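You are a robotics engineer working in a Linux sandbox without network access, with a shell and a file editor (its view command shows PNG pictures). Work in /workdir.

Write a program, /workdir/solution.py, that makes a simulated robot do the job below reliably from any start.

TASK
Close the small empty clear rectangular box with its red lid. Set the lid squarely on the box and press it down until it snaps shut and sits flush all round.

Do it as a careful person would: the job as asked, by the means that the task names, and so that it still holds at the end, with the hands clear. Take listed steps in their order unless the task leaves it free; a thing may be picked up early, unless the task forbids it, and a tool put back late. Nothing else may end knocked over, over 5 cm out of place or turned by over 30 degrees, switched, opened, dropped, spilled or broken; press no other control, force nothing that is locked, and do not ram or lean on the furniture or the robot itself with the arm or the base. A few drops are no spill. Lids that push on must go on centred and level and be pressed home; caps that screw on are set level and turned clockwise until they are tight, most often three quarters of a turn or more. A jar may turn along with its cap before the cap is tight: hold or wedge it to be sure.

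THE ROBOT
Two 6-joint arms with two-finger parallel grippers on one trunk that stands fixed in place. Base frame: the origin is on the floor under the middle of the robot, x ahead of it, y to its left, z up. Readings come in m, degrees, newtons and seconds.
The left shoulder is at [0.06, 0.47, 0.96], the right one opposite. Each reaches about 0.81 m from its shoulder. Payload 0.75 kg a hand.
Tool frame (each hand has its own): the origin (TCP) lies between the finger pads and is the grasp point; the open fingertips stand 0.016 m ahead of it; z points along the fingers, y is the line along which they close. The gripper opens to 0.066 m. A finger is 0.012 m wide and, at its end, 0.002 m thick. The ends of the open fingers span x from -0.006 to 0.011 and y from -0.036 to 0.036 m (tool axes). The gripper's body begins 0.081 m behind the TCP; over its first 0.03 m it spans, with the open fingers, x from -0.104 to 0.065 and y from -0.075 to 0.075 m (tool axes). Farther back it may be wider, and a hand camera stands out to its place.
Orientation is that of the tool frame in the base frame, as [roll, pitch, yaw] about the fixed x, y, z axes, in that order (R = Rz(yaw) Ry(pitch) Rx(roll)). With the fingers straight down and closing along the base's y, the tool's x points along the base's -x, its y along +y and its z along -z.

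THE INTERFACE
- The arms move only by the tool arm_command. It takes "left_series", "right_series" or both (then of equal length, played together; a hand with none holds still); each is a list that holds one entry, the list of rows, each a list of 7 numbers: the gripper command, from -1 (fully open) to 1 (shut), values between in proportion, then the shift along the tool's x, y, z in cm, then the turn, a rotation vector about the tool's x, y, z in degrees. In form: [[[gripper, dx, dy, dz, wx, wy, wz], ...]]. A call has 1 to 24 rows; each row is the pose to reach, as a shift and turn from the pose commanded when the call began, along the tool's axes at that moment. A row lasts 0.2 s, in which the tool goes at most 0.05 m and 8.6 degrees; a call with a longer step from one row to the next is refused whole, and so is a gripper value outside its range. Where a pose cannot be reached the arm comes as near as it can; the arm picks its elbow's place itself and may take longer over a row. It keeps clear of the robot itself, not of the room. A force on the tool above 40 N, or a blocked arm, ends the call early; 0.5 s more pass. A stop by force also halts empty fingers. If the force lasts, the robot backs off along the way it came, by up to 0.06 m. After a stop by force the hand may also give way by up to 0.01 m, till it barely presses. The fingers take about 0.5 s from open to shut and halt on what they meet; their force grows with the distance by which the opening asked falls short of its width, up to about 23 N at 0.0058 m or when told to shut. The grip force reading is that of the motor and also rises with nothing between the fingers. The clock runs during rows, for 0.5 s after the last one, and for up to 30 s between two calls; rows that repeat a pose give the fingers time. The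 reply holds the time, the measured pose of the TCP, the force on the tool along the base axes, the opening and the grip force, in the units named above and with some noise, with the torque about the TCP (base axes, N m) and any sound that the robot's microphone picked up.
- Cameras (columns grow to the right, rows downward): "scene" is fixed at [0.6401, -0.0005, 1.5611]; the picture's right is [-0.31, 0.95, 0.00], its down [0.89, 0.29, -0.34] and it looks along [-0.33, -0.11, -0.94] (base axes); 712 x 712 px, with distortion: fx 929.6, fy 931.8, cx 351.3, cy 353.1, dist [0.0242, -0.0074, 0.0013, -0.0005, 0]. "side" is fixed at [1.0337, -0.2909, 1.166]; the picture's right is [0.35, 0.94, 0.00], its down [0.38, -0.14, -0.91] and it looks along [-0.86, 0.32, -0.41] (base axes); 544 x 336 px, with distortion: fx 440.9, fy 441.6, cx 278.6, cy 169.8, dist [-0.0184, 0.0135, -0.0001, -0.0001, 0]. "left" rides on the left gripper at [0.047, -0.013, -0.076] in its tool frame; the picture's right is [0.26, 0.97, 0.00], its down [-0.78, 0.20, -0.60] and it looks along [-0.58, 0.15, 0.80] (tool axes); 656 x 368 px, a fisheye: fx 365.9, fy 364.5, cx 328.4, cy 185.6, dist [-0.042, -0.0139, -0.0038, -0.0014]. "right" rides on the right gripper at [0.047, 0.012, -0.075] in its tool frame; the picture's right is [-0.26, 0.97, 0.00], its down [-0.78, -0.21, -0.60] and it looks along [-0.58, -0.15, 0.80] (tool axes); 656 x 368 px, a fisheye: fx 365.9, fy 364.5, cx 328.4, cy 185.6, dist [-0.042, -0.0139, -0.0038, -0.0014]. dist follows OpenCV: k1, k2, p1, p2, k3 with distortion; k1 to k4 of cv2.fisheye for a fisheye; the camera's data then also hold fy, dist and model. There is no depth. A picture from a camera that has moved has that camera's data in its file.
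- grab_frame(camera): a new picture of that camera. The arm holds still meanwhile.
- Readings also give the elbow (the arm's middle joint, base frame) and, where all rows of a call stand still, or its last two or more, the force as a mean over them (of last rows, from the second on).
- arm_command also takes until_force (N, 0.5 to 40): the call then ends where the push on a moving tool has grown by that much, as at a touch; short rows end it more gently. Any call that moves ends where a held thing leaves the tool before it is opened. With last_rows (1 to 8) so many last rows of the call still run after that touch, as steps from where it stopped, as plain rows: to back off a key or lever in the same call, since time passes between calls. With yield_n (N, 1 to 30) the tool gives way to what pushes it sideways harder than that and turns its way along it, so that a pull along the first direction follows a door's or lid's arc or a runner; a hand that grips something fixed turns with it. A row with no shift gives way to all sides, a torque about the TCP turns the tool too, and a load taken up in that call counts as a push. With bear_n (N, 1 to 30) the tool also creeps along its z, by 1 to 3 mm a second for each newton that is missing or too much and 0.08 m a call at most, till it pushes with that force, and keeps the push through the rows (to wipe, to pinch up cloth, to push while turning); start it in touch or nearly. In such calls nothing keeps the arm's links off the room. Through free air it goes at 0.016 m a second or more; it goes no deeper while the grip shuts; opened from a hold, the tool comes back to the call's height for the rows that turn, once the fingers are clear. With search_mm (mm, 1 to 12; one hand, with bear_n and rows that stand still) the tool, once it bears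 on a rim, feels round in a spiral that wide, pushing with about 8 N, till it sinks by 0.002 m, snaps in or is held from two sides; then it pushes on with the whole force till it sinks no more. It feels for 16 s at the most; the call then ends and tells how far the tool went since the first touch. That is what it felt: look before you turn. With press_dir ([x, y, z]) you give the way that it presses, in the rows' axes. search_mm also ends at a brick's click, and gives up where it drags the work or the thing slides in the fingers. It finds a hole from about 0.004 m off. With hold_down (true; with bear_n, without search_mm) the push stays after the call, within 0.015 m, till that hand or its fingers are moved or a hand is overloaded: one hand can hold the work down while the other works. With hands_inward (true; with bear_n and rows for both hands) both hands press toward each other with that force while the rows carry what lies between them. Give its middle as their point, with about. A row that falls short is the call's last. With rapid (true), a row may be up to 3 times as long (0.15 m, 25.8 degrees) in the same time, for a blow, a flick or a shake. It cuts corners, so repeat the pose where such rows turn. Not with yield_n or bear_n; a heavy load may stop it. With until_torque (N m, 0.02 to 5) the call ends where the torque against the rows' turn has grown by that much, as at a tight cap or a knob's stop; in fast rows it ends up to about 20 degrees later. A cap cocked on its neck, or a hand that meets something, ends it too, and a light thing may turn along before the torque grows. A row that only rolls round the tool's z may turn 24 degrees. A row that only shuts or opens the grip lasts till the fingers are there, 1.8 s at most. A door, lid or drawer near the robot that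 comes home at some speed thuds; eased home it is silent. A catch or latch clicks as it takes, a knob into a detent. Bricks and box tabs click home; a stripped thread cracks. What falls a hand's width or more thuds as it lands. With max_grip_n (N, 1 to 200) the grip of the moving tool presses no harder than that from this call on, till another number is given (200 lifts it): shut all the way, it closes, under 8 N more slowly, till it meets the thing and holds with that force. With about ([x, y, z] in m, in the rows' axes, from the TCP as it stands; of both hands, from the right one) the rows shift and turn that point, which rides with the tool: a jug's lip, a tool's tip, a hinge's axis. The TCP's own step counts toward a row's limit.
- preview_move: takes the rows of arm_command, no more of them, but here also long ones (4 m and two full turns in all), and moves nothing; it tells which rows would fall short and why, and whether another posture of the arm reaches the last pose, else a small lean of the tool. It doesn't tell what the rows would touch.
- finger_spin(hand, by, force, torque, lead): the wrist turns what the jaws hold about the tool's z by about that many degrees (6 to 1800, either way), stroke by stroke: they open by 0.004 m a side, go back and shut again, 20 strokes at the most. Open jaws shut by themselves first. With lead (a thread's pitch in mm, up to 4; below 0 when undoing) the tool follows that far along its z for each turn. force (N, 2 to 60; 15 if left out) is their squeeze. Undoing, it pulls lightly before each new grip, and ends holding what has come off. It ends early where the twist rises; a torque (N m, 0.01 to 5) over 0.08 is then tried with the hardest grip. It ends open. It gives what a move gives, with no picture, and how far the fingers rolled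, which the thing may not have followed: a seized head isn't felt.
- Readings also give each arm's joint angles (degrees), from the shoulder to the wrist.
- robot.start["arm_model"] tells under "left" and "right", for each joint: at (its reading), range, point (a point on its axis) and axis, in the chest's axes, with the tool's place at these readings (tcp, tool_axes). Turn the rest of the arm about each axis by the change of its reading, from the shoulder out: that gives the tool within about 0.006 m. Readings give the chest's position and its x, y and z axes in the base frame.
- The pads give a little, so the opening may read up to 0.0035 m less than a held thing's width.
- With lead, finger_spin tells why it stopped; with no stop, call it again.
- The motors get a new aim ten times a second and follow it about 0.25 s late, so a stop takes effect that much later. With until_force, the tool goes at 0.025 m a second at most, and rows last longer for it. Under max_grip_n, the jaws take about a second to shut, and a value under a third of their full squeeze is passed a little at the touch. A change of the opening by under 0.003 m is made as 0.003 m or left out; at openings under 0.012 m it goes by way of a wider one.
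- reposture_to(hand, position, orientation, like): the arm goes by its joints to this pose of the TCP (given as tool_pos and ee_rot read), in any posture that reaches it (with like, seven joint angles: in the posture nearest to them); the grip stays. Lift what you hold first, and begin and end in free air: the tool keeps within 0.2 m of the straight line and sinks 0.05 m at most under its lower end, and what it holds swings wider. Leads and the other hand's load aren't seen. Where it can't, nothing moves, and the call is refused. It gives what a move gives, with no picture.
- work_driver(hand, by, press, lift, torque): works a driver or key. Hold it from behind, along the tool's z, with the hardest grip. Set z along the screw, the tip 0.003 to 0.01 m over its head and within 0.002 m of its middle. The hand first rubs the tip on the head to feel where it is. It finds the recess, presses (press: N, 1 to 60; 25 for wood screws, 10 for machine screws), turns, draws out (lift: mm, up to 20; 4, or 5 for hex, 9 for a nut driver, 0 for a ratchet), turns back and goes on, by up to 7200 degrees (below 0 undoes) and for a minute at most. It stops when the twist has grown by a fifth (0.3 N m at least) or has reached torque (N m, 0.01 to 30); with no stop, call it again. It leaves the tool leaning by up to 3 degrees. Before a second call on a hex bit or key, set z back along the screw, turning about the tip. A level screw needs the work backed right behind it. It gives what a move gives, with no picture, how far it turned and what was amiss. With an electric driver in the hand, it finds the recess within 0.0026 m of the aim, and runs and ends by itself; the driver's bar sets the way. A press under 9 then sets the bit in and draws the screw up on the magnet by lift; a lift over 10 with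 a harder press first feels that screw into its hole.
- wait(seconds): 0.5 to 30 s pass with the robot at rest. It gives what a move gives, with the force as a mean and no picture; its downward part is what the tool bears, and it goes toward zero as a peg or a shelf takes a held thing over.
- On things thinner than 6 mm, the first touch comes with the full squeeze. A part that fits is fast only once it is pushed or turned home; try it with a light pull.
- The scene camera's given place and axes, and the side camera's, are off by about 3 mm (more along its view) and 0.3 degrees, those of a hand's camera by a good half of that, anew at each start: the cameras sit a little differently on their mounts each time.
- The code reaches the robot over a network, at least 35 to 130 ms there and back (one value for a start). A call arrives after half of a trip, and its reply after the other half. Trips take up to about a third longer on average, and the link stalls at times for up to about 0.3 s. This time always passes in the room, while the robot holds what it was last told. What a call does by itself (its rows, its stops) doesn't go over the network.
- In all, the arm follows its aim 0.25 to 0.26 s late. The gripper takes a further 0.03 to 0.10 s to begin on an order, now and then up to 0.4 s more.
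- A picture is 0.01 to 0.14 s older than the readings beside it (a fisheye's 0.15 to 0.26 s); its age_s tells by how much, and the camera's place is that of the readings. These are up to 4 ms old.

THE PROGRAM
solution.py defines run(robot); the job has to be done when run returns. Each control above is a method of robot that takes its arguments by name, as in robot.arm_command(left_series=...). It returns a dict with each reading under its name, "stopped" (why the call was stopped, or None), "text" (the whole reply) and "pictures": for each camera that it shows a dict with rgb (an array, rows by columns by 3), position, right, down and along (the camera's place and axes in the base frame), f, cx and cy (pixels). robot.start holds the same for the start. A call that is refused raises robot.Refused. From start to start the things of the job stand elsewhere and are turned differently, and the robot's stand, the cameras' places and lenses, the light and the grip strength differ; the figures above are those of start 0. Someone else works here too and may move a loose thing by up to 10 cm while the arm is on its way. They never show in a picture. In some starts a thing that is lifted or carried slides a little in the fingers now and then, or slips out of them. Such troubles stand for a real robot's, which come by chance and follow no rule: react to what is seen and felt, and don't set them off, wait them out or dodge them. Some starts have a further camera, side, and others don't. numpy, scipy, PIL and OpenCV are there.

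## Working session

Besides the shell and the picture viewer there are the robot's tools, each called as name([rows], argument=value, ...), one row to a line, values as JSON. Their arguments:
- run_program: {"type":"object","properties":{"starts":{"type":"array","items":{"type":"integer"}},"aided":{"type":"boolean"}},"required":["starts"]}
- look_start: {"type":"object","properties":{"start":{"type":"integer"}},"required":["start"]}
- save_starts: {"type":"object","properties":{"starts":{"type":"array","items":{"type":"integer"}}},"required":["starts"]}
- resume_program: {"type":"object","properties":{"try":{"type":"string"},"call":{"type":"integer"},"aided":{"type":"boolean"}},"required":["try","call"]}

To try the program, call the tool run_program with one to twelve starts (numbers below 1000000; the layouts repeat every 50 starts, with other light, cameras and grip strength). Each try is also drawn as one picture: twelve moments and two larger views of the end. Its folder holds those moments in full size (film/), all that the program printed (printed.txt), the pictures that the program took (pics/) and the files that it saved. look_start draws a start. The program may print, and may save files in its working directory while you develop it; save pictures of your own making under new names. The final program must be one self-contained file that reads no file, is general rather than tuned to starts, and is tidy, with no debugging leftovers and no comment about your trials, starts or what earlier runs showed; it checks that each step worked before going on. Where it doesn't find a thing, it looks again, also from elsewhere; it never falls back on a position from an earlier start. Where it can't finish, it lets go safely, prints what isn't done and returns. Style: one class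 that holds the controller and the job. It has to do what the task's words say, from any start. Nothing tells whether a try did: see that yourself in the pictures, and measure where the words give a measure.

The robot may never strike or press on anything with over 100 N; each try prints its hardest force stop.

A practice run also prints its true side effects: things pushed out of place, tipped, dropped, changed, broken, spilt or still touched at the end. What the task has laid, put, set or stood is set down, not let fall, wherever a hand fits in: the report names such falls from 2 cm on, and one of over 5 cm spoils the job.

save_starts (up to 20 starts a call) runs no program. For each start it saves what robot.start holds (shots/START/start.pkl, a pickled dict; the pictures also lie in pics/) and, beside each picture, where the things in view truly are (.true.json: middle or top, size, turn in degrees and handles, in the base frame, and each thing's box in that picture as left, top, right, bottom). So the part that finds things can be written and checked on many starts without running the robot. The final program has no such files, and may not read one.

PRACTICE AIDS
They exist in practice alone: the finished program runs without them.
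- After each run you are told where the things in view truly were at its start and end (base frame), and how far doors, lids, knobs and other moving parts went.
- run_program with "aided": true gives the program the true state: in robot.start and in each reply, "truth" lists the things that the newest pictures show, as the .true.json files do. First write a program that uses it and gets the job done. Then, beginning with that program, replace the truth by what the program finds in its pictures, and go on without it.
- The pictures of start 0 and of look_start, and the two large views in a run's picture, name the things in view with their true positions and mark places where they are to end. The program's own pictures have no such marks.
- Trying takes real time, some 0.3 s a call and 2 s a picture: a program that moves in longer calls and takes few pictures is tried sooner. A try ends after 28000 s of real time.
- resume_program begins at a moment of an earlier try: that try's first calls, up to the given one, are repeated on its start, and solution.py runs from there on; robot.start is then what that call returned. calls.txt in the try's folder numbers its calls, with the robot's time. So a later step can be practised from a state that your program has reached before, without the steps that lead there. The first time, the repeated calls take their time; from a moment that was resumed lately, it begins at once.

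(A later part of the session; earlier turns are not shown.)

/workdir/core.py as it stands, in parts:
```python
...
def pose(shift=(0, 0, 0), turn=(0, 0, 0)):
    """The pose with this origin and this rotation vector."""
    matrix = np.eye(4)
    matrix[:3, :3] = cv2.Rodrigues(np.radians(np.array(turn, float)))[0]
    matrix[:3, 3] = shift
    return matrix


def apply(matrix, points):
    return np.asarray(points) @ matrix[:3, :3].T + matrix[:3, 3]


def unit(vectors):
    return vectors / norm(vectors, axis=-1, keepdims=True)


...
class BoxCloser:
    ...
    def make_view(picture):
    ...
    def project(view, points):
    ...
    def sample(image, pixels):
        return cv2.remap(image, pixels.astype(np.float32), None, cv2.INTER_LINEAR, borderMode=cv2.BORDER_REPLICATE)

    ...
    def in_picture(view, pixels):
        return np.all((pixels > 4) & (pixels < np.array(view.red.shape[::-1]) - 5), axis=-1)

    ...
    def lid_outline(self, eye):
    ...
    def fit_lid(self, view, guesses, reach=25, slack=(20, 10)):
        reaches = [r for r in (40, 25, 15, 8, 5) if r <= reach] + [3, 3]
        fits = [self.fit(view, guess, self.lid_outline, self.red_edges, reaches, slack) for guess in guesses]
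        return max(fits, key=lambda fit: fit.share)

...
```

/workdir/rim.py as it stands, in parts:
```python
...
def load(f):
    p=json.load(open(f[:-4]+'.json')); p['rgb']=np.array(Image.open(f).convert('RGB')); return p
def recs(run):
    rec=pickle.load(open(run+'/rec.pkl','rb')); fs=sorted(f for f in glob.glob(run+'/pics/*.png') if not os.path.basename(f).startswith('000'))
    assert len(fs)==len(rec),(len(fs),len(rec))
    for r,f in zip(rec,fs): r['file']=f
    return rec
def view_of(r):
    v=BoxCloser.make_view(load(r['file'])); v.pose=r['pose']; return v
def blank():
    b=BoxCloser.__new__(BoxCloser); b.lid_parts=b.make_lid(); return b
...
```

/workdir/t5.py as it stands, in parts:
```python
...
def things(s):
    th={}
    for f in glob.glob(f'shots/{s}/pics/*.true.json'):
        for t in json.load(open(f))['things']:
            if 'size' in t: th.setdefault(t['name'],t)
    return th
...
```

```bash
cd /workdir; cat > show.sh <<'E'
#!/bin/bash
# brief log of runs
for r in "$@"; do echo "#### $r"; grep -E '^==|BOXFIT|Trouble|CRASH|Error|!!|The box|Not done|The lid|plan ' $r/printed.txt | grep -vE '^== (deliver|carry|let_go|pick)' | cut -c1-200; done
E
chmod +x show.sh; ./show.sh runs/016_start{12,5,7,2}
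```

```text
#### runs/016_start12
== survey call 0 t 0.0
  plan right [ 0.5322 -0.1074  0.7271] rpy [ 0.  0. 45.] 26 0.0 s
== take call 4 t 5.8 right [ 0.5322 -0.1074  0.7271] rpy [ 0.  0. 45.] 26 0 0.004
== put call 18 t 25.8 right [0.3705 0.0523 0.772 ] rpy [ -0.    0.  102.6]
  BOXFIT right wide share 0.96 d [-3.8 -1.   1.9 -1.2  1.8  0.5] rel [ 6.  -2.7 66.7 -2.  -0.2 -0.7] true [ 6.9  0.5 65.6] yaw 1.0 tilt 3
  BOXFIT right near share 0.97 d [ 1.   0.9 -1.6 -0.   0.3 -0.2] rel [12.7  2.5 28.9 -0.4  0.2  0.2] true [14.7  3.8 25.5] yaw 1.0 tilt 2
== survey call 39 t 56.9
== press call 42 t 63.2
   !! 56 heard: snap
== survey call 57 t 89.5
The box is shut.
#### runs/016_start5
== survey call 0 t 0.0
  plan right [ 0.4974 -0.1381  0.7328] rpy [ 0.   0.  45.2] 22 0.0 s
== take call 4 t 6.2 right [ 0.4974 -0.1381  0.7328] rpy [ 0.   0.  45.2] 22 0 0.004
== put call 21 t 29.9 right [ 0.3979 -0.0237  0.7754] rpy [  0.   -0.  -30.4]
  BOXFIT right wide share 0.95 d [-11.7  -2.7   1.6  -0.3   4.9   0.2] rel [12.4  4.8 68.5  2.6 -4.3 -0.1] true [ 2.8 -3.4 73.8] yaw 0.0 tilt 9
  BOXFIT right near share 0.84 d [ 5.2  4.8  0.3 -0.6  0.4  0.7] rel [10.8 -6.8 28.5  0.5  0.1 -0.6] true [ 6.  -8.7 33.6] yaw 0.0 tilt 4
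  BOXFIT right near share 0.82 d [-0.8  0.4  1.7 -0.4  0.3  0.5] rel [14.7  0.6 28.4  0.7  0.1 -0.2] true [ 8.6 -1.9 35.2] yaw 1.0 tilt 3
== survey call 46 t 65.8
== press call 49 t 73.2
Trouble: the lid does not snap
== recover call 68 t 105.4
== survey call 70 t 109.3
  plan left [ 0.3948 -0.0149  0.7792] rpy [ -0.6  -4.2 -30.2] 30 1.8 s
== take call 74 t 115.0 left [ 0.3948 -0.0149  0.7792] rpy [ -0.6  -4.2 -30.2] 30 0.002 0.002
== put call 88 t 135.9 left [ 0.3907 -0.0212  0.7754] rpy [  0.    0.  -29.2]
  BOXFIT left wide share 0.77 d [ 5.4  5.2 -0.7  1.   3.5 -0.8] rel [ 1.6 -8.5 72.5  1.  -3.7  0.7] true [-4.9 -8.3 72.2] yaw 1.0 tilt 4
  BOXFIT left near share 0.88 d [ 1.6 -1.5  0.9  0.2 -0.1 -0.2] rel [11.  -0.1 27.4 -0.3 -0.1  0.2] true [ 8.5 -0.1 29.1] yaw 0.0 tilt 1
== survey call 103 t 155.7
== press call 106 t 161.6
   !! 115 heard: snap
== survey call 116 t 180.3
The box is shut.
#### runs/016_start7
== survey call 0 t 0.0
  plan right [ 0.3549 -0.1036  0.7272] rpy [ 0.   0.  -0.1] 30 0.9 s
== take call 4 t 6.1 right [ 0.3549 -0.1036  0.7272] rpy [ 0.   0.  -0.1] 30 0 0.004
   !! 6 right hand out of reach, approached as far as the arm can: row 7 (row 7: the arm would meet the robot's body; short by 0.004 m and 0.0 degrees)
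Trouble: the lid is not where it was
== recover call 7 t 17.0
== survey call 9 t 21.0
  plan right [ 0.3551 -0.1037  0.7272] rpy [ 0.  0. -0.] 30 1.0 s
== take call 13 t 28.3 right [ 0.3551 -0.1037  0.7272] rpy [ 0.  0. -0.] 30 0 0.004
Trouble: the lid is not where it was
== recover call 16 t 38.4
== survey call 18 t 42.5
  plan right [ 0.3547 -0.1035  0.7272] rpy [ 0.   0.  -0.1] 30 0.9 s
== take call 22 t 49.8 right [ 0.3547 -0.1035  0.7272] rpy [ 0.   0.  -0.1] 30 0 0.004
Trouble: the lid is not where it was
== recover call 25 t 59.9
== survey call 27 t 63.9
  plan right [ 0.355  -0.1036  0.7272] rpy [ 0.   0.  -0.1] 30 0.9 s
== take call 31 t 71.2 right [ 0.355  -0.1036  0.7272] rpy [ 0.   0.  -0.1] 30 0 0.004
Trouble: the lid is not where it was
== recover call 34 t 81.2
== survey call 36 t 85.3
  plan right [ 0.3549 -0.1036  0.7272] rpy [ 0.   0.  -0.1] 30 0.9 s
== take call 40 t 92.6 right [ 0.3549 -0.1036  0.7272] rpy [ 0.   0.  -0.1] 30 0 0.004
Trouble: the lid is not where it was
== recover call 43 t 102.6
== survey call 45 t 106.7
  plan right [ 0.3548 -0.1035  0.7272] rpy [ 0.   0.  -0.1] 30 0.9 s
== take call 49 t 113.9 right [ 0.3548 -0.1035  0.7272] rpy [ 0.   0.  -0.1] 30 0 0.004
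Trouble: the lid is not where it was
== recover call 52 t 124.0
== survey call 54 t 128.0
  plan right [ 0.355  -0.1036  0.7272] rpy [ 0.   0.  -0.1] 30 0.9 s
== take call 58 t 135.3 right [ 0.355  -0.1036  0.7272] rpy [ 0.   0.  -0.1] 30 0 0.004
Trouble: the lid is not where it was
Not done: the lid has not snapped onto the box.
#### runs/016_start2
== survey call 0 t 0.0
  plan right [ 0.4628 -0.1818  0.7336] rpy [ 0.   0.  44.8] 30 0.0 s
== take call 4 t 6.0 right [ 0.4628 -0.1818  0.7336] rpy [ 0.   0.  44.8] 30 0 0.004
== put call 18 t 26.3 right [0.4564 0.0554 0.7763] rpy [-0.  -0.  38.1]
   !! 19 stopped in row 9 (right hand): the held thing left the tool; the commanded pose is now the measured one
Trouble: the right arm was stopped: stopped in row 9 (right hand): the held thing left the tool; the commanded pose is now the measured one
== recover call 19 t 29.2
== survey call 21 t 33.1
  plan right [ 0.4355 -0.1944  0.7336] rpy [ 0.   0.  50.3] 30 0.0 s
== take call 25 t 38.3 right [ 0.4355 -0.1944  0.7336] rpy [ 0.   0.  50.3] 30 0 0.004
== put call 39 t 57.4 right [0.4564 0.0554 0.7764] rpy [-0.  -0.  38.1]
  BOXFIT right wide share 0.98 d [-5.2  1.4  5.1  0.7  3.4  0.6] rel [ 9.3 -3.1 58.2 -3.1  1.2 -1.4] true [ 7.2  1.5 56.8] yaw 0.0 tilt 5
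  BOXFIT right near share 0.92 d [ 3.4 -1.1 -0.7  0.2 -0.1 -0.1] rel [12.3 -0.4 29.9 -1.2 -0.9 -1.1] true [11.8  2.6 25.8] yaw 1.0 tilt 2
== survey call 61 t 90.1
== press call 64 t 96.5
Trouble: the lid does not snap
== recover call 83 t 129.4
== survey call 85 t 133.4
  plan right [0.4602 0.0545 0.7815] rpy [-8.6 -1.4 38.7] 30 1.5 s
== take call 89 t 139.0 right [0.4602 0.0545 0.7815] rpy [-8.6 -1.4 38.7] 30 0.002 0.002
== put call 105 t 162.8 right [0.4546 0.0557 0.7764] rpy [ 0.   0.  38.7]
  BOXFIT right wide share 0.96 d [ 9.1 -1.2  1.3  1.6 -0.9  0.4] rel [ 3.3  6.1 69.1 -0.8  0.7 -1.3] true [ 5.5  8.2 68.3] yaw -1.0 tilt 2
  BOXFIT right near share 0.94 d [ 0.5 -0.9 -0.8 -0.  -0.1  0. ] rel [14.3  0.9 28.1  0.1  1.   0.5] true [15.7  1.1 27. ] yaw 1.0 tilt 1
== survey call 121 t 184.7
  plan right [0.467  0.0587 0.7849] rpy [-5.9  7.5 39.1] 30 1.3 s
== take call 125 t 191.1 right [0.467  0.0587 0.7849] rpy [-5.9  7.5 39.1] 30 0.002 0.002
== put call 140 t 212.9 right [0.4641 0.0536 0.7764] rpy [ 0.   0.  39.1]
  BOXFIT right wide share 0.96 d [-3.8 -0.   1.6  0.4  1.   0. ] rel [ 8.9 -1.6 68.7 -1.  -0.4  0.1] true [ 7.3 -0.2 68.6] yaw 0.0 tilt 1
  BOXFIT right near share 0.94 d [ 1.9 -0.4 -0.7  0.  -0.  -0.1] rel [13.1  0.1 33.6 -0.5 -1.9 -0.7] true [12.4  1.8 30.6] yaw 0.0 tilt 0
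  BOXFIT right near share 0.94 d [ 0.2 -0.2  0.4  0.  -0.  -0.1] rel [13.4  1.9 25.9  0.4  1.6  0.9] true [12.4  1.8 25.6] yaw 1.0 tilt 2
  BOXFIT right near share 0.91 d [-0.6 -0.1  0.1 -0.  -0.1 -0. ] rel [14.6 -3.3 31.1 -0.8 -1.9 -1.5] true [13.5 -1.6 28.6] yaw 0.0 tilt 1
== survey call 162 t 240.7
== press call 165 t 247.1
Trouble: the lid does not snap
== recover call 182 t 277.5
== survey call 184 t 281.5
  plan right [0.4645 0.0488 0.7816] rpy [-8.3 -1.1 39.6] 30 0.6 s
== take call 188 t 287.1 right [0.4645 0.0488 0.7816] rpy [-8.3 -1.1 39.6] 30 0.002 0.002
== put call 204 t 309.9 right [0.4619 0.0529 0.7764] rpy [ 0.  0. 39.]
  BOXFIT right wide share 0.98 d [ 7.5 -3.5 -0.1  1.  -1.6  0.9] rel [ 6.1  4.1 69.6 -0.7  0.5 -1.9] true [ 8.7  6.  67.3] yaw -1.0 tilt 3
  BOXFIT right near share 0.97 d [ 0.3 -1.  -0.4  0.  -0.  -0. ] rel [14.8  2.2 28.2  0.4  1.7  0.9] true [17.   2.1 26. ] yaw 1.0 tilt 3
== survey call 222 t 334.7
  plan right [0.4724 0.0545 0.7864] rpy [-5.5  7.2 39.3] 30 0.5 s
== take call 226 t 341.1 right [0.4724 0.0545 0.7864] rpy [-5.5  7.2 39.3] 30 0.002 0.002
== put call 240 t 360.5 right [0.4697 0.0484 0.7764] rpy [ 0.   0.  39.8]
  BOXFIT right wide share 0.94 d [-3.9  0.9  1.5  1.6  1.3  0.1] rel [10.1 -0.3 67.1 -2.   0.2  0.1] true [ 9.3  1.1 67.5] yaw 0.0 tilt 1
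  BOXFIT right near share 0.92 d [ 1.1 -0.8 -0.3 -0.4 -0.4  0.3] rel [15.1 -0.9 32.7 -0.2 -2.  -1.4] true [14.9  1.3 30.5] yaw 0.0 tilt 1
  BOXFIT right near share 0.97 d [ 0.4  0.2  0.5 -0.1 -0.2  0.1] rel [13.8  2.3 26.2  1.2  1.4  0.9] true [13.4  2.4 25.4] yaw 1.0 tilt 2
  BOXFIT right near share 0.86 d [-0.6 -0.4  0.5 -0.  -0.  -0. ] rel [13.9 -1.9 31.  -0.9 -2.  -1.5] true [12.9  0.3 28.5] yaw 0.0 tilt 0
== survey call 262 t 388.4
== press call 265 t 394.8
   !! 277 heard: snap
== survey call 278 t 418.4
The box is shut.
```

```bash
cd /workdir; f(){ grep -v '^$' $1/printed.txt | sed -e 's/lag \[[^]]*\]//' -e 's/gap 0.0[0-9]* //' | awk -v a="$2" -v b="$3" '$0~a{p=1} p{print} $0~b{if(p)exit}' | cut -c1-230; }; f runs/016_start2 'put call 39' 'press call 64'; f runs/016_start2 'put call 105' 'take call 125'
```

```text
== put call 39 t 57.4 right [0.4564 0.0554 0.7764] rpy [-0.  -0.  38.1]
== carry call 39 t 57.4 right [0.4627 0.0603 0.8464] rpy [-0.  -0.  38.1]
    40 r err [ 1.9 -1.9  0.4 -0.1 -0.3 -0.2] q [ 27.  10. 138.  77.  10. -98.] F [1.4, 1.9, -6.5]   box [0.453, 0.059, 0.75] -142.0 t0 lid [0.427, -0.193, 0.823] -128.0 t2
  [41] lid right share 0.55 [ 0.4386 -0.1983  0.832 ] rpy [-0.2  0.1 50. ] d [ 0.3 -0.1 -0.  -0.1  0.1 -0.1]  box [0.453, 0.059, 0.75] -142.0 t0 lid [0.427, -0.193, 0.823] -128.0 t2
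  [41] lid right share 0.56 [ 0.4386 -0.1984  0.832 ] rpy [-0.2  0.1 49.9] d [ 0.3 -0.2 -0.  -0.1  0.1 -0.2]  box [0.453, 0.059, 0.75] -142.0 t0 lid [0.427, -0.193, 0.823] -128.0 t2
  held: tip front [-79.3   0.2  -4.6] rot [ -0.6 -29.7  -0. ] gap 0.0486
    42 r err [ 3.6 -2.9 -1.  -0.5 -0.2 -0.1] q [ 48.  20. 118. -20.  11.  21.] F [-8.1, -10.4, 3.4]   box [0.453, 0.059, 0.75] -142.0 t0 lid [0.447, -0.077, 0.821] -136.0 t4
  [43] lid right share 0.39 [ 0.4532 -0.0706  0.8375] rpy [-0.4  0.4 44.4] d [-0.1  0.3 -0.  -0.   0.2  0.3]  box [0.453, 0.059, 0.75] -142.0 t0 lid [0.447, -0.077, 0.821] -136.0 t4
  [43] lid right share 0.43 [ 0.4535 -0.071   0.8353] rpy [-0.7  2.1 44. ] d [ 0.2 -0.1 -2.2 -1.4  1.1 -0. ]  box [0.453, 0.059, 0.75] -142.0 t0 lid [0.447, -0.077, 0.821] -136.0 t4
  held: tip front [-79.3   0.4  -4.9] rot [ -0.4 -31.5  -0.1] gap 0.0486
    44 r err [ 5.3 -3.4 -3.  -0.9 -0.4 -0.3] q [ 60.  36.  88. -30.  29.  44.] F [-6.7, -14.0, 2.4]   box [0.453, 0.059, 0.75] -142.0 t0 lid [0.464, 0.05, 0.83] -143.0 t4
  [45] lid right share 0.49 [0.4678 0.0569 0.8426] rpy [-1.   0.3 37.7] d [-0.3  0.1 -0.5 -0.   0.  -0.1]  box [0.453, 0.059, 0.75] -142.0 t0 lid [0.464, 0.05, 0.83] -143.0 t4
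  [45] lid right share 0.51 [0.4679 0.0568 0.8425] rpy [-1.   0.3 37.7] d [-0.3  0.1 -0.5 -0.1  0.  -0.2]  box [0.453, 0.059, 0.75] -142.0 t0 lid [0.464, 0.05, 0.83] -143.0 t4
  held: tip front [-79.2  -0.   -4.4] rot [ -0.3 -31.5   0.1] gap 0.0486
  [46] lid scene share 0.77 [0.4665 0.0465 0.8308] rpy [-0.9  0.8 37.2] d [ -1.3 -10.3 -11.7  -0.3   0.5  -0.5]  box [0.453, 0.059, 0.75] -142.0 t0 lid [0.464, 0.05, 0.83] -143.0 t4
    47 r err [ 4.7 -4.2 -3.4 -0.9 -0.3 -0.5] q [ 60.  36.  86. -29.  30.  42.] F [-0.5, -4.6, -6.9]  
    48 r err [ 1.3 -1.2 -2.8 -0.5 -0.3 -0.2] q [ 61.  36.  86. -29.  30.  42.] F [8.9, 15.9, -5.6]  
    49 r err [ 0.1 -0.1 -2.3 -0.4  0.   0.1] q [ 61.  36.  86. -28.  30.  42.] F [8.5, 15.9, -6.8]  
  [50] lid right share 0.36 [0.4618 0.061  0.8445] rpy [ 0.5 -0.2 39.1] d [-0.9  0.7  0.7  0.8  0.2  0.9]  box [0.453, 0.059, 0.75] -142.0 t0 lid [0.461, 0.064, 0.837] -142.0 t5
  [50] lid right share 0.45 [0.4637 0.0595 0.8391] rpy [-0.6  3.4 37.4] d [ 0.9 -0.8 -4.7 -2.2  2.4 -0.8]  box [0.453, 0.059, 0.75] -142.0 t0 lid [0.461, 0.064, 0.837] -142.0 t5
  held: tip front [-79.3   0.1  -4.1] rot [  0.2 -34.8   0.7] gap 0.0486
  BOXFIT right wide share 0.98 d [-5.2  1.4  5.1  0.7  3.4  0.6] rel [ 9.3 -3.1 58.2 -3.1  1.2 -1.4] true [ 7.2  1.5 56.8] yaw 0.0 tilt 5
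    51 r err [ 0.5 -3.2 -4.7 -0.6  0.3 -0.3] q [ 59.  39.  88. -28.  22.  43.] F [-2.4, -1.7, 4.1]  
    52 r err [ 0.1  0.9  2.   0.1 -0.4 -0.1] q [ 60.  39.  88. -30.  22.  44.] F [2.0, 0.6, -8.5]  
    53 r err [-0.3  1.6  0.9  0.2 -0.4  0.1] q [ 60.  39.  88. -29.  21.  44.] F [-7.3, -12.6, 4.1]  
    54 r err [ 0.5 -2.  -1.8 -0.2  0.   0. ] q [ 59.  39.  88. -28.  22.  43.] F [-0.2, 3.8, 4.9]  
    55 r err [ 0.9 -1.4 -0.9 -0.2  0.  -0.1] q [ 59.  39.  88. -28.  22.  43.] F [-8.4, -14.1, 3.1]  
  [56] lid right share 0.47 [0.4661 0.0626 0.8103] rpy [ 1.5  1.1 37.6] d [ 1.3 -1.1  1.5  0.  -1.6 -1.1]  box [0.453, 0.059, 0.75] -142.0 t0 lid [0.462, 0.068, 0.806] -141.0 t2
  [56] lid right share 0.47 [0.4664 0.0622 0.8103] rpy [ 1.2  1.1 37.2] d [ 1.7 -1.5  1.5 -0.2 -1.7 -1.5]  box [0.453, 0.059, 0.75] -142.0 t0 lid [0.462, 0.068, 0.806] -141.0 t2
  held: tip front [-79.7   0.3  -3.9] rot [  1.4 -33.5   1.5] gap 0.0486
  BOXFIT right near share 0.92 d [ 3.4 -1.1 -0.7  0.2 -0.1 -0.1] rel [12.3 -0.4 29.9 -1.2 -0.9 -1.1] true [11.8  2.6 25.8] yaw 1.0 tilt 2
    57 r err [ 0.4  1.9  2.1  0.2 -0.2 -0.1] q [ 59.  37.  91. -26.  19.  41.] F [7.7, 16.1, -8.6]  
    58 r err [-0.3 -0.8  0.3  0.2 -0.2  0.1] q [ 59.  37.  92. -26.  19.  41.] F [8.6, 17.2, -8.6]  
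    59 r err [ 3.3  1.4  5.5  0.5 -0.5  0.2] q [ 59.  40.  91. -29.  17.  43.] F [-5.2, -9.0, 8.5]   box [0.454, 0.06, 0.75] -142.0 t0 lid [0.452, 0.062, 0.79] -139.0 t1
== let_go call 59 t 85.5 right
    61 r err [ 0.5  2.4  3.5  0.6 -0.1  0.1] q [ 60.  35.  97. -32.  16.  47.] F [7.6, 10.5, -8.6]   box [0.454, 0.06, 0.75] -142.0 t0 lid [0.451, 0.064, 0.786] -140.0 t9
== survey call 61 t 90.1
    62 r err [-3.2  1.5  2.   0.4  0.3  0.4] q [ 60.  22.  91. -15.  33.  29.] F [0.1, 0.6, -9.1]   box [0.454, 0.06, 0.75] -142.0 t0 lid [0.451, 0.064, 0.786] -140.0 t9
    63 r err [-2.   6.4  6.7  2.1 -1.8  0.8] q [  7. -20. 118.   1.  77.   4.] F [13.5, 3.3, 3.0]   box [0.454, 0.06, 0.75] -142.0 t0
  [64] lid scene share 1.00 [0.4543 0.0605 0.7806] rpy [-4.4 -1.6 40.1] d [ 0.3  0.5 -4.5 -2.4 -4.   1. ]  box [0.454, 0.06, 0.75] -142.0 t0
== press call 64 t 96.5
== put call 105 t 162.8 right [0.4546 0.0557 0.7764] rpy [ 0.   0.  38.7]
== carry call 105 t 162.8 right [0.4608 0.0607 0.8464] rpy [ 0.   0.  38.7]
    106 r err [ 1.2  0.6  2.   0.3 -0.4  0. ] q [ 59.  35.  87. -23.  29.  37.] F [8.4, 18.6, -7.0]   box [0.46, 0.055, 0.75] -141.0 t0 lid [0.459, 0.057, 0.839] -141.0 t1
  [107] lid right share 0.56 [0.4621 0.0534 0.8338] rpy [-0.3 -0.3 39.3] d [-0.  -0.5 -0.4 -0.3  0.  -0.3]  box [0.46, 0.055, 0.75] -141.0 t0 lid [0.459, 0.057, 0.839] -141.0 t1
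  held: tip front [-78.3   0.1  -6.7] rot [ -0.6 -31.2  -1.2] gap 0.049
    108 r err [-0.5 -0.9  0.5 -0.1 -0.2 -0. ] q [ 60.  35.  84. -22.  32.  37.] F [-0.7, -1.4, -9.4]   box [0.46, 0.055, 0.75] -141.0 t0 lid [0.457, 0.064, 0.852] -142.0 t1
  [109] lid right share 0.56 [0.4605 0.0597 0.8473] rpy [-0.2 -0.1 38.8] d [ 0.2 -0.   0.3  0.1  0.   0.1]  box [0.46, 0.055, 0.75] -141.0 t0 lid [0.457, 0.064, 0.852] -142.0 t1
  held: tip front [-78.4   0.3  -6.9] rot [ -0.7 -31.2  -1.2] gap 0.049
  [110] lid scene share 0.77 [0.4598 0.0607 0.849 ] rpy [-1.1 -1.4 38.1] d [-0.7  0.9  1.7  0.1 -1.6 -0.7]  box [0.46, 0.055, 0.75] -141.0 t0 lid [0.457, 0.064, 0.852] -142.0 t1
    111 r err [-0.4 -0.5 -0.4 -0.   0.1 -0.5] q [ 59.  35.  84. -18.  33.  34.] F [-10.3, -14.9, 1.6]  
  [112] lid right share 0.44 [0.4612 0.0594 0.8469] rpy [-0.2 -1.  37.8] d [ 0.4 -0.2  1.   0.5 -0.9 -0.5]  box [0.46, 0.055, 0.75] -141.0 t0 lid [0.458, 0.063, 0.849] -142.0 t2
  [112] lid right share 0.44 [0.4613 0.0593 0.8469] rpy [-0.2 -1.  37.8] d [ 0.5 -0.2  1.   0.5 -1.  -0.5]  box [0.46, 0.055, 0.75] -141.0 t0 lid [0.458, 0.063, 0.849] -142.0 t2
  held: tip front [-78.7   0.1  -6.5] rot [ -0.4 -30.1  -0.8] gap 0.049
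  BOXFIT right wide share 0.96 d [ 9.1 -1.2  1.3  1.6 -0.9  0.4] rel [ 3.3  6.1 69.1 -0.8  0.7 -1.3] true [ 5.5  8.2 68.3] yaw -1.0 tilt 2
    113 r err [ 2.1  0.2  0.6  0.3 -0.4 -0.1] q [ 58.  40.  83. -18.  26.  33.] F [-4.5, -6.3, 5.0]  
    114 r err [ 0.8 -0.3 -0.3 -0.1 -0.1  0.1] q [ 58.  40.  83. -18.  27.  32.] F [-7.3, -11.6, 2.6]  
  [115] lid right share 0.42 [0.4741 0.0625 0.8055] rpy [ 0.7 -0.8 39.7] d [-0.6  0.2 -1.3 -0.4  0.8  0.5]  box [0.46, 0.055, 0.75] -141.0 t0 lid [0.471, 0.065, 0.808] -140.0 t1
  [115] lid right share 0.41 [0.4741 0.0626 0.8053] rpy [ 0.7 -0.7 39.7] d [-0.6  0.2 -1.5 -0.5  0.9  0.5]  box [0.46, 0.055, 0.75] -141.0 t0 lid [0.471, 0.065, 0.808] -140.0 t1
  held: tip front [-78.3   0.2  -6.4] rot [ -0.7 -31.   -1.2] gap 0.049
  BOXFIT right near share 0.94 d [ 0.5 -0.9 -0.8 -0.  -0.1  0. ] rel [14.3  0.9 28.1  0.1  1.   0.5] true [15.7  1.1 27. ] yaw 1.0 tilt 1
    116 r err [ 0.3  1.2  1.1  0.1 -0.1 -0. ] q [ 58.  39.  88. -23.  23.  38.] F [11.2, 17.5, -8.4]  
    117 r err [ 0.1  0.9  1.1  0.1 -0.1 -0.1] q [ 58.  39.  88. -23.  23.  39.] F [7.3, 15.0, -8.3]  
    118 r err [ 0.2 -0.4  0.4 -0.   0.1 -0.1] q [ 58.  39.  88. -23.  23.  38.] F [9.3, 16.0, -8.4]  
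    119 r err [ 2.5  2.4 15.3  0.8 -0.8  0.4] q [ 58.  40.  88. -25.  21.  40.] F [-9.3, -13.9, 18.3]   box [0.46, 0.055, 0.751] -141.0 t0 lid [0.463, 0.059, 0.8] -140.0 t1
== let_go call 119 t 179.7 right
    121 r err [ 0.1  0.3  0.5  0.  -0.   0.1] q [ 59.  35.  93. -28.  21.  43.] F [9.8, 15.1, -7.0]   box [0.46, 0.056, 0.75] -141.0 t0 lid [0.464, 0.063, 0.79] -141.0 t10
== survey call 121 t 184.7
    122 r err [-2.4  0.5  1.   0.2  0.   0.2] q [ 59.  23.  87. -15.  39.  29.] F [1.0, 0.2, -9.7]   box [0.46, 0.056, 0.75] -141.0 t0 lid [0.464, 0.063, 0.79] -141.0 t10
    123 r err [-3.2  3.2  4.4  1.5 -1.3  0.6] q [  4. -17. 115.   3.  82.   2.] F [13.7, 2.3, 2.4]   box [0.46, 0.056, 0.75] -141.0 t0
  [124] lid scene share 1.00 [0.467  0.0587 0.7849] rpy [-5.9  7.5 39.1] d [ 1.  -1.3 -0.2 -9.3  2.1  0.5]  box [0.46, 0.056, 0.75] -141.0 t0
  box None
== pick call 125 t 191.1
  plan right [0.467  0.0587 0.7849] rpy [-5.9  7.5 39.1] 30 1.3 s
== take call 125 t 191.1 right [0.467  0.0587 0.7849] rpy [-5.9  7.5 39.1] 30 0.002 0.002
```

```bash
cd /workdir; cat > ov.py <<'E'
"""overlay refitted lid on hand pictures: ov.py run n1 n2 ..."""
from rim import *
import sys
b=blank(); rec=recs(sys.argv[1]); ns=[int(x) for x in sys.argv[2:]]; o=[]
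for i,r in enumerate(rec):
    if r['n'] in ns:
        v=view_of(r); g=r['lidheld'] if 'lidheld' in r else r['held'].get(r['cam'],r['lid']) if r['cam']!='scene' else (list(r['held'].values()) or [r['lid']])[0]
        im=np.clip(v.rgb[...,::-1],0,255).astype(np.uint8).copy()
        P,N=b.lid_outline(apply(inv(g),v.pose[:3,3])); px=b.project(v,apply(g,P))
        K=2; x0,x1,y0,y1=130,530,0,340
        im=cv2.resize(im[y0:y1,x0:x1],None,fx=K,fy=K,interpolation=cv2.INTER_CUBIC)
        for p in px: cv2.circle(im,tuple(np.round((p-[x0,y0]+0.5)*K-0.5).astype(int)),1,(0,255,0),-1)
        cv2.putText(im,str(r['n']),(5,20),0,0.7,(0,255,255),2); o.append(im)
while len(o)%2: o.append(0*o[0])
cv2.imwrite('v/a.png',np.vstack([np.hstack(o[i:i+2]) for i in range(0,len(o),2)]))
E
python3 ov.py runs/016_start2 50 56 112 115
```

```text
(no output)
```

View /workdir/v/a.png

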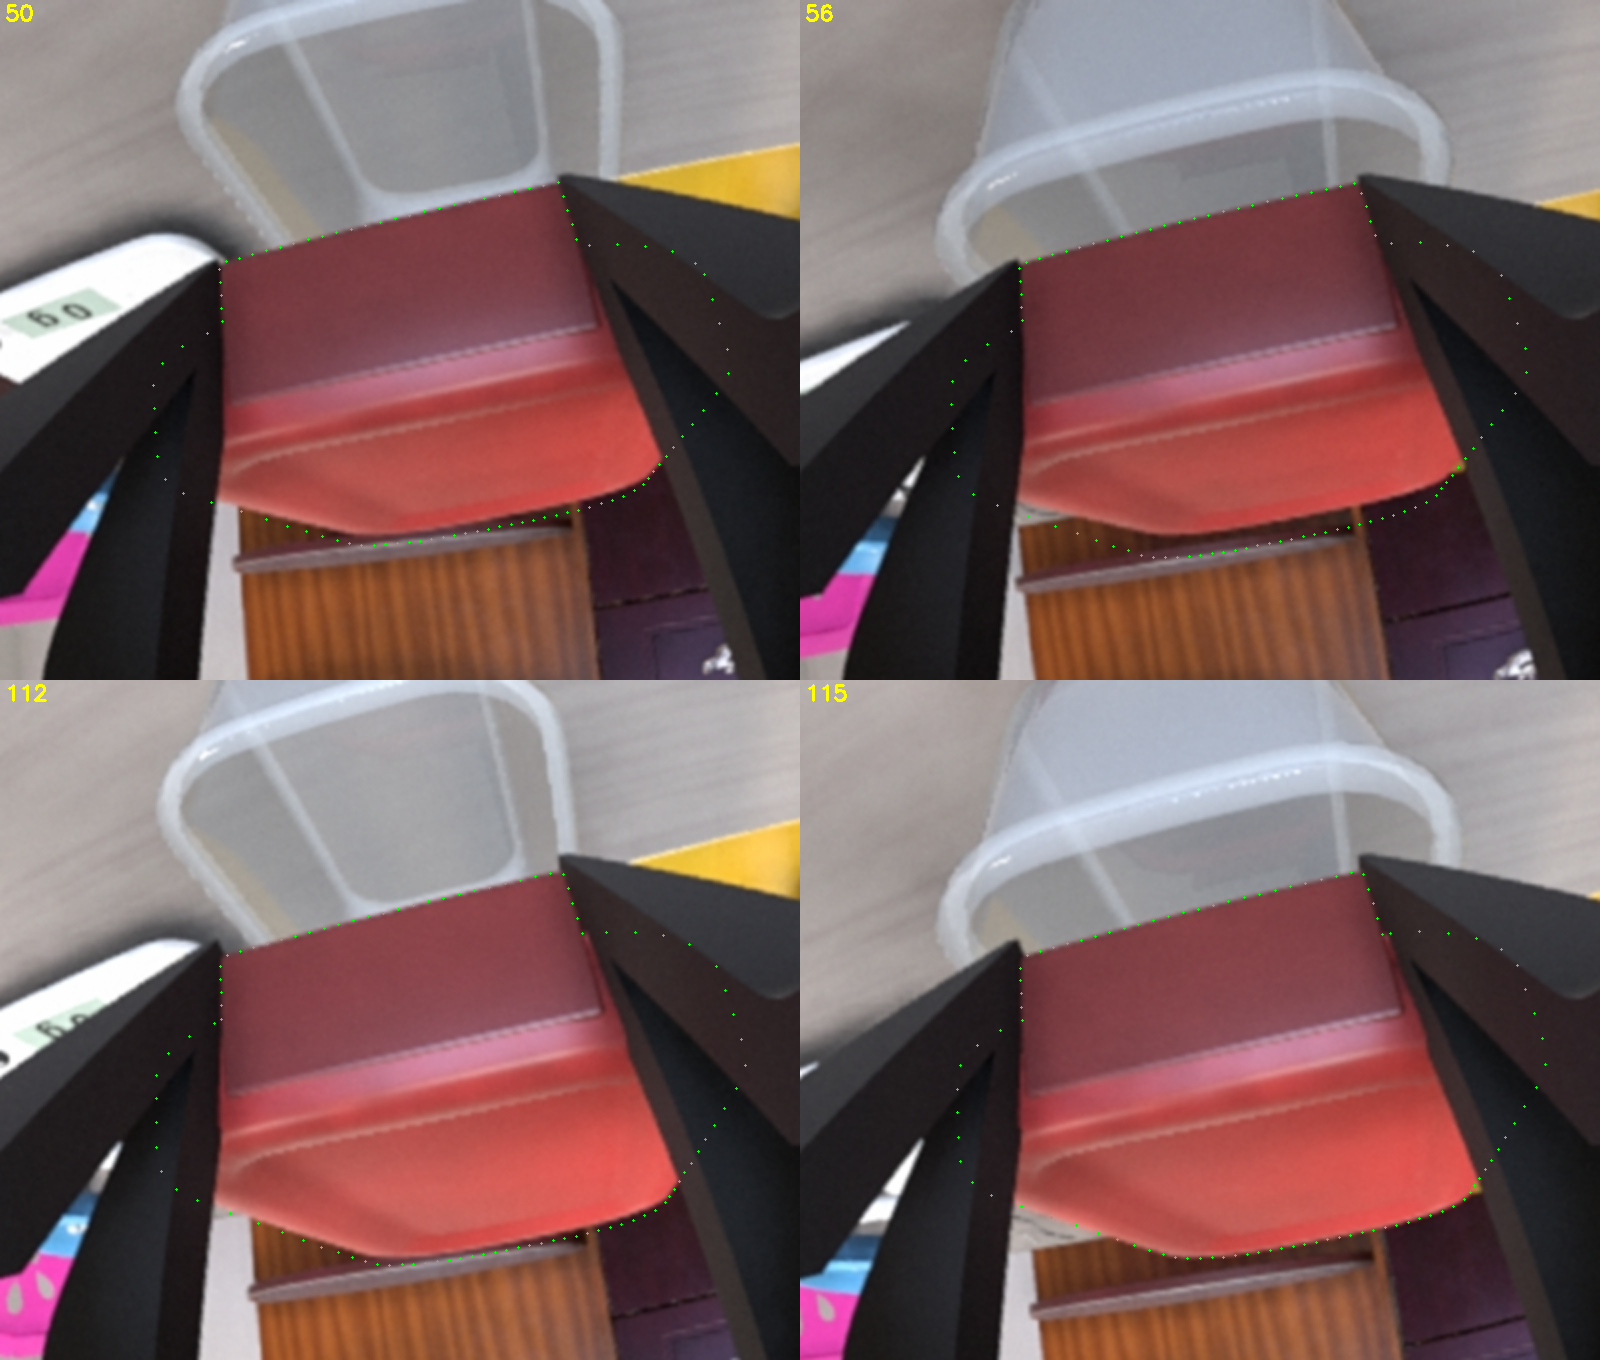

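```bash
cd /workdir; cat > t21.py <<'E'
from rim import *
b=blank()
def stats(v,g,tag):
    P,N=b.lid_outline(apply(inv(g),v.pose[:3,3])); px=b.project(v,apply(g,P)); d=unit(b.project(v,apply(g,P+N/1000))-px)
    ok=b.in_picture(v,px); c=b.sample(v.rgb,(px-3*d)[ok][:,None])[:,0]
    R,G,B=c.T; red=(R-G)/(R+G+25); k=red>0.13
    if k.sum()<10: return
    h=((G-B)/(R-G))[k]
    print(tag,'n',k.sum(),'R',np.percentile(R[k],[5,50,95]).round(),'red',np.percentile(red[k],[5,50,95]),'hue',np.percentile(h,[2,20,50,80,98]))
from t5 import things
for s in range(0,30):
    d=pickle.load(open(f'shots/{s}/start.pkl','rb')); v=b.make_view(d['pictures']['scene']); th=things(s)
    L=pose([*th['lid']['centre'][:2],0.73],[0,0,th['lid']['yaw']]); f=b.fit_lid(v,[L],8)
    stats(v,f.pose,f's{s} {f.share:.2f}')
for run in ['013_start3','016_start12','016_start5','016_start2']:
    for r in recs('runs/'+run)[:16]:
        if r['cam'] in r['held']:
            v=view_of(r); stats(v,r['held'][r['cam']],f"{run} {r['n']} {r['cam']}")
E
python3 t21.py
```

```text
s0 1.00 n 173 R [109. 138. 168.] red [0.2874 0.4034 0.4284] hue [-0.0469 -0.0059  0.0359  0.0515  0.0636]
s1 0.90 n 159 R [137. 151. 179.] red [0.3304 0.3907 0.4203] hue [-0.0198  0.0035  0.0322  0.0467  0.055 ]
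s2 0.89 n 157 R [139. 159. 177.] red [0.3227 0.3973 0.416 ] hue [-0.0524 -0.0135  0.0319  0.0437  0.0544]
s3 0.68 n 119 R [101. 152. 166.] red [0.3216 0.3571 0.3803] hue [-0.0166 -0.0003  0.0099  0.0175  0.0281]
s4 0.73 n 106 R [106. 125. 137.] red [0.3384 0.4011 0.4229] hue [-0.0039  0.0222  0.0362  0.0446  0.0581]
s5 0.99 n 171 R [154. 162. 181.] red [0.2725 0.38   0.4075] hue [-0.089  -0.0391  0.0128  0.0256  0.0367]
s6 0.81 n 142 R [141. 149. 158.] red [0.2678 0.4118 0.4334] hue [-0.0859 -0.022   0.0107  0.0215  0.0326]
s7 0.94 n 135 R [124. 154. 161.] red [0.3157 0.3982 0.4345] hue [-0.0053  0.0264  0.0478  0.0609  0.0741]
s8 0.62 n 104 R [ 84. 155. 167.] red [0.1743 0.3855 0.4377] hue [-0.025   0.0288  0.054   0.0654  0.0809]
s9 0.44 n 78 R [136. 171. 179.] red [0.3592 0.414  0.4539] hue [0.0517 0.0629 0.083  0.0868 0.0931]
s10 0.84 n 152 R [106. 158. 189.] red [0.3065 0.4064 0.4377] hue [-0.0658 -0.0119 -0.0006  0.0074  0.0153]
s11 1.00 n 173 R [140. 159. 234.] red [0.3768 0.4232 0.4618] hue [0.0238 0.0447 0.054  0.0653 0.0768]
s12 0.95 n 152 R [132. 148. 166.] red [0.3346 0.3959 0.437 ] hue [-0.0052  0.0133  0.0292  0.0437  0.0536]
s13 1.00 n 174 R [158. 191. 239.] red [0.1944 0.3494 0.395 ] hue [-0.1349 -0.1165 -0.014   0.0063  0.0155]
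s14 0.75 n 129 R [139. 157. 165.] red [0.3128 0.3754 0.4153] hue [-0.0529  0.0049  0.0267  0.0392  0.0589]
s15 0.98 n 175 R [111. 149. 172.] red [0.3431 0.3933 0.4219] hue [-0.0528  0.0068  0.0257  0.0433  0.0562]
s16 0.97 n 172 R [132. 183. 222.] red [0.3462 0.411  0.4332] hue [-0.084   0.0142  0.0467  0.0659  0.0782]
s17 0.78 n 112 R [136. 156. 163.] red [0.2786 0.37   0.4093] hue [-0.1344 -0.0549 -0.0105  0.0118  0.0317]
s18 0.67 n 119 R [ 93. 143. 157.] red [0.3123 0.4233 0.441 ] hue [0.0085 0.0254 0.0394 0.0463 0.0507]
s19 0.98 n 171 R [132. 149. 170.] red [0.3168 0.4066 0.4309] hue [-0.0347 -0.0105  0.0266  0.0402  0.051 ]
s20 0.99 n 173 R [148. 158. 184.] red [0.2472 0.3983 0.4469] hue [-0.0184  0.0075  0.0327  0.0562  0.0749]
s21 0.91 n 164 R [ 92. 138. 161.] red [0.3185 0.366  0.3894] hue [-0.0901 -0.0261 -0.0041  0.0108  0.0241]
s22 0.78 n 134 R [160. 196. 213.] red [0.2992 0.3769 0.4224] hue [-0.0865 -0.0406 -0.0076  0.0205  0.0356]
s23 1.00 n 174 R [117. 129. 168.] red [0.1927 0.3689 0.4066] hue [-0.1145 -0.0805  0.0105  0.0306  0.0502]
s24 0.76 n 123 R [129. 151. 164.] red [0.2831 0.4119 0.4293] hue [-0.0577  0.0046  0.0149  0.0214  0.0314]
s25 0.66 n 107 R [122. 135. 144.] red [0.2448 0.3511 0.4154] hue [-0.0911 -0.0365  0.0015  0.0197  0.0403]
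s26 0.91 n 155 R [ 99. 155. 190.] red [0.243  0.4148 0.4498] hue [-0.007   0.0171  0.032   0.0423  0.0955]
s27 0.99 n 174 R [144. 173. 208.] red [0.3467 0.3823 0.4384] hue [-0.0092  0.0191  0.0351  0.0513  0.0612]
s28 0.61 n 112 R [ 82. 139. 155.] red [0.2687 0.398  0.4232] hue [-0.0026  0.0228  0.0463  0.0519  0.0593]
s29 0.99 n 174 R [143. 184. 222.] red [0.3569 0.39   0.4243] hue [-0.0666 -0.0095  0.0078  0.0199  0.0272]
013_start3 15 right n 57 R [ 38.  62. 212.] red [0.1597 0.2868 0.3488] hue [-0.0714 -0.018   0.0176  0.0557  0.1058]
013_start3 17 right n 74 R [ 40. 158. 192.] red [0.2075 0.289  0.382 ] hue [-0.0915 -0.0617  0.0248  0.0434  0.1073]
013_start3 21 right n 79 R [ 28.  62. 201.] red [0.1562 0.2629 0.4041] hue [-0.0641  0.015   0.0293  0.0658  0.1426]
013_start3 36 left n 58 R [ 32. 213. 231.] red [0.178  0.3619 0.4273] hue [0.0299 0.0349 0.0446 0.0785 0.2209]
013_start3 43 left n 80 R [ 27. 199. 229.] red [0.1539 0.2715 0.3266] hue [-0.0789  0.0286  0.0627  0.1031  0.2496]
013_start3 48 left n 64 R [ 31.  63. 243.] red [0.1717 0.2663 0.3853] hue [-0.0591  0.0181  0.0532  0.1016  0.1795]
016_start12 15 right n 70 R [ 46.  74. 235.] red [0.1682 0.3168 0.3845] hue [0.0068 0.0186 0.0573 0.0782 0.1632]
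016_start12 17 right n 78 R [ 39.  91. 230.] red [0.1537 0.3066 0.3398] hue [-0.0142  0.0036  0.0477  0.0709  0.1263]
016_start12 18 right n 79 R [ 36.  90. 230.] red [0.1454 0.3161 0.4187] hue [-0.0185 -0.0018  0.0423  0.0633  0.1059]
016_start12 20 right n 81 R [ 35.  92. 221.] red [0.1419 0.3235 0.4231] hue [-0.0322  0.0106  0.0414  0.0627  0.1117]
016_start12 22 right n 77 R [ 43.  96. 240.] red [0.1648 0.3262 0.3726] hue [-0.0143  0.0137  0.0341  0.0542  0.1273]
016_start12 24 right n 80 R [ 37.  77. 229.] red [0.1858 0.3214 0.4312] hue [0.0008 0.0324 0.0428 0.0635 0.1187]
016_start12 28 right n 78 R [ 37.  83. 237.] red [0.1679 0.3142 0.4313] hue [0.0252 0.0384 0.0486 0.0957 0.1575]
016_start12 34 right n 79 R [ 34.  73. 219.] red [0.1992 0.3398 0.4276] hue [0.0213 0.0379 0.0527 0.0685 0.1089]
016_start5 18 right n 48 R [ 41.  75. 221.] red [0.1531 0.3073 0.4212] hue [-0.1355 -0.0616 -0.0259  0.0276  0.0721]
016_start5 20 right n 54 R [ 51.  91. 231.] red [0.1652 0.3011 0.4146] hue [-0.1252 -0.0667 -0.0372  0.0333  0.1356]
016_start5 21 right n 82 R [ 40. 129. 219.] red [0.159  0.3132 0.4236] hue [-0.0951 -0.065   0.0196  0.0393  0.0772]
016_start5 23 right n 82 R [ 43. 134. 222.] red [0.1519 0.3018 0.4281] hue [-0.1076 -0.0464  0.0188  0.0353  0.0711]
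016_start5 25 right n 65 R [ 40.  92. 247.] red [0.1787 0.2877 0.506 ] hue [-0.6277 -0.5569 -0.0497  0.0388  0.4699]
016_start5 27 right n 80 R [ 28. 188. 240.] red [0.1808 0.2654 0.3436] hue [-0.0693  0.029   0.0542  0.0701  0.1505]
016_start5 32 right n 79 R [ 32. 202. 253.] red [0.1668 0.2622 0.3599] hue [-0.0322  0.0399  0.0547  0.0876  0.1256]
016_start5 35 right n 80 R [ 28. 187. 238.] red [0.1764 0.2642 0.3463] hue [-0.04    0.0306  0.0532  0.0711  0.1074]
016_start5 41 right n 80 R [ 30. 192. 245.] red [0.1683 0.2676 0.3498] hue [-0.0654  0.0189  0.0499  0.0695  0.1142]
016_start2 15 right n 78 R [ 38.  71. 230.] red [0.1421 0.3227 0.4244] hue [-0.13   -0.0692  0.0073  0.033   0.0678]
016_start2 17 right n 77 R [ 49.  91. 223.] red [0.1584 0.3021 0.4095] hue [-0.1392 -0.0942 -0.0133  0.0272  0.0746]
016_start2 18 right n 75 R [ 58. 115. 249.] red [0.1515 0.3027 0.4152] hue [-0.1649 -0.091   0.0112  0.0293  0.0678]
016_start2 36 right n 79 R [ 41.  86. 235.] red [0.1557 0.2986 0.4109] hue [-0.0845 -0.0671  0.0048  0.0368  0.0794]
016_start2 38 right n 79 R [ 42.  93. 251.] red [0.1535 0.3    0.4257] hue [-0.1043 -0.0818  0.0016  0.0245  0.0704]
016_start2 39 right n 79 R [ 40.  89. 238.] red [0.1697 0.2997 0.4098] hue [-0.1091 -0.0862 -0.0018  0.0221  0.0603]
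```

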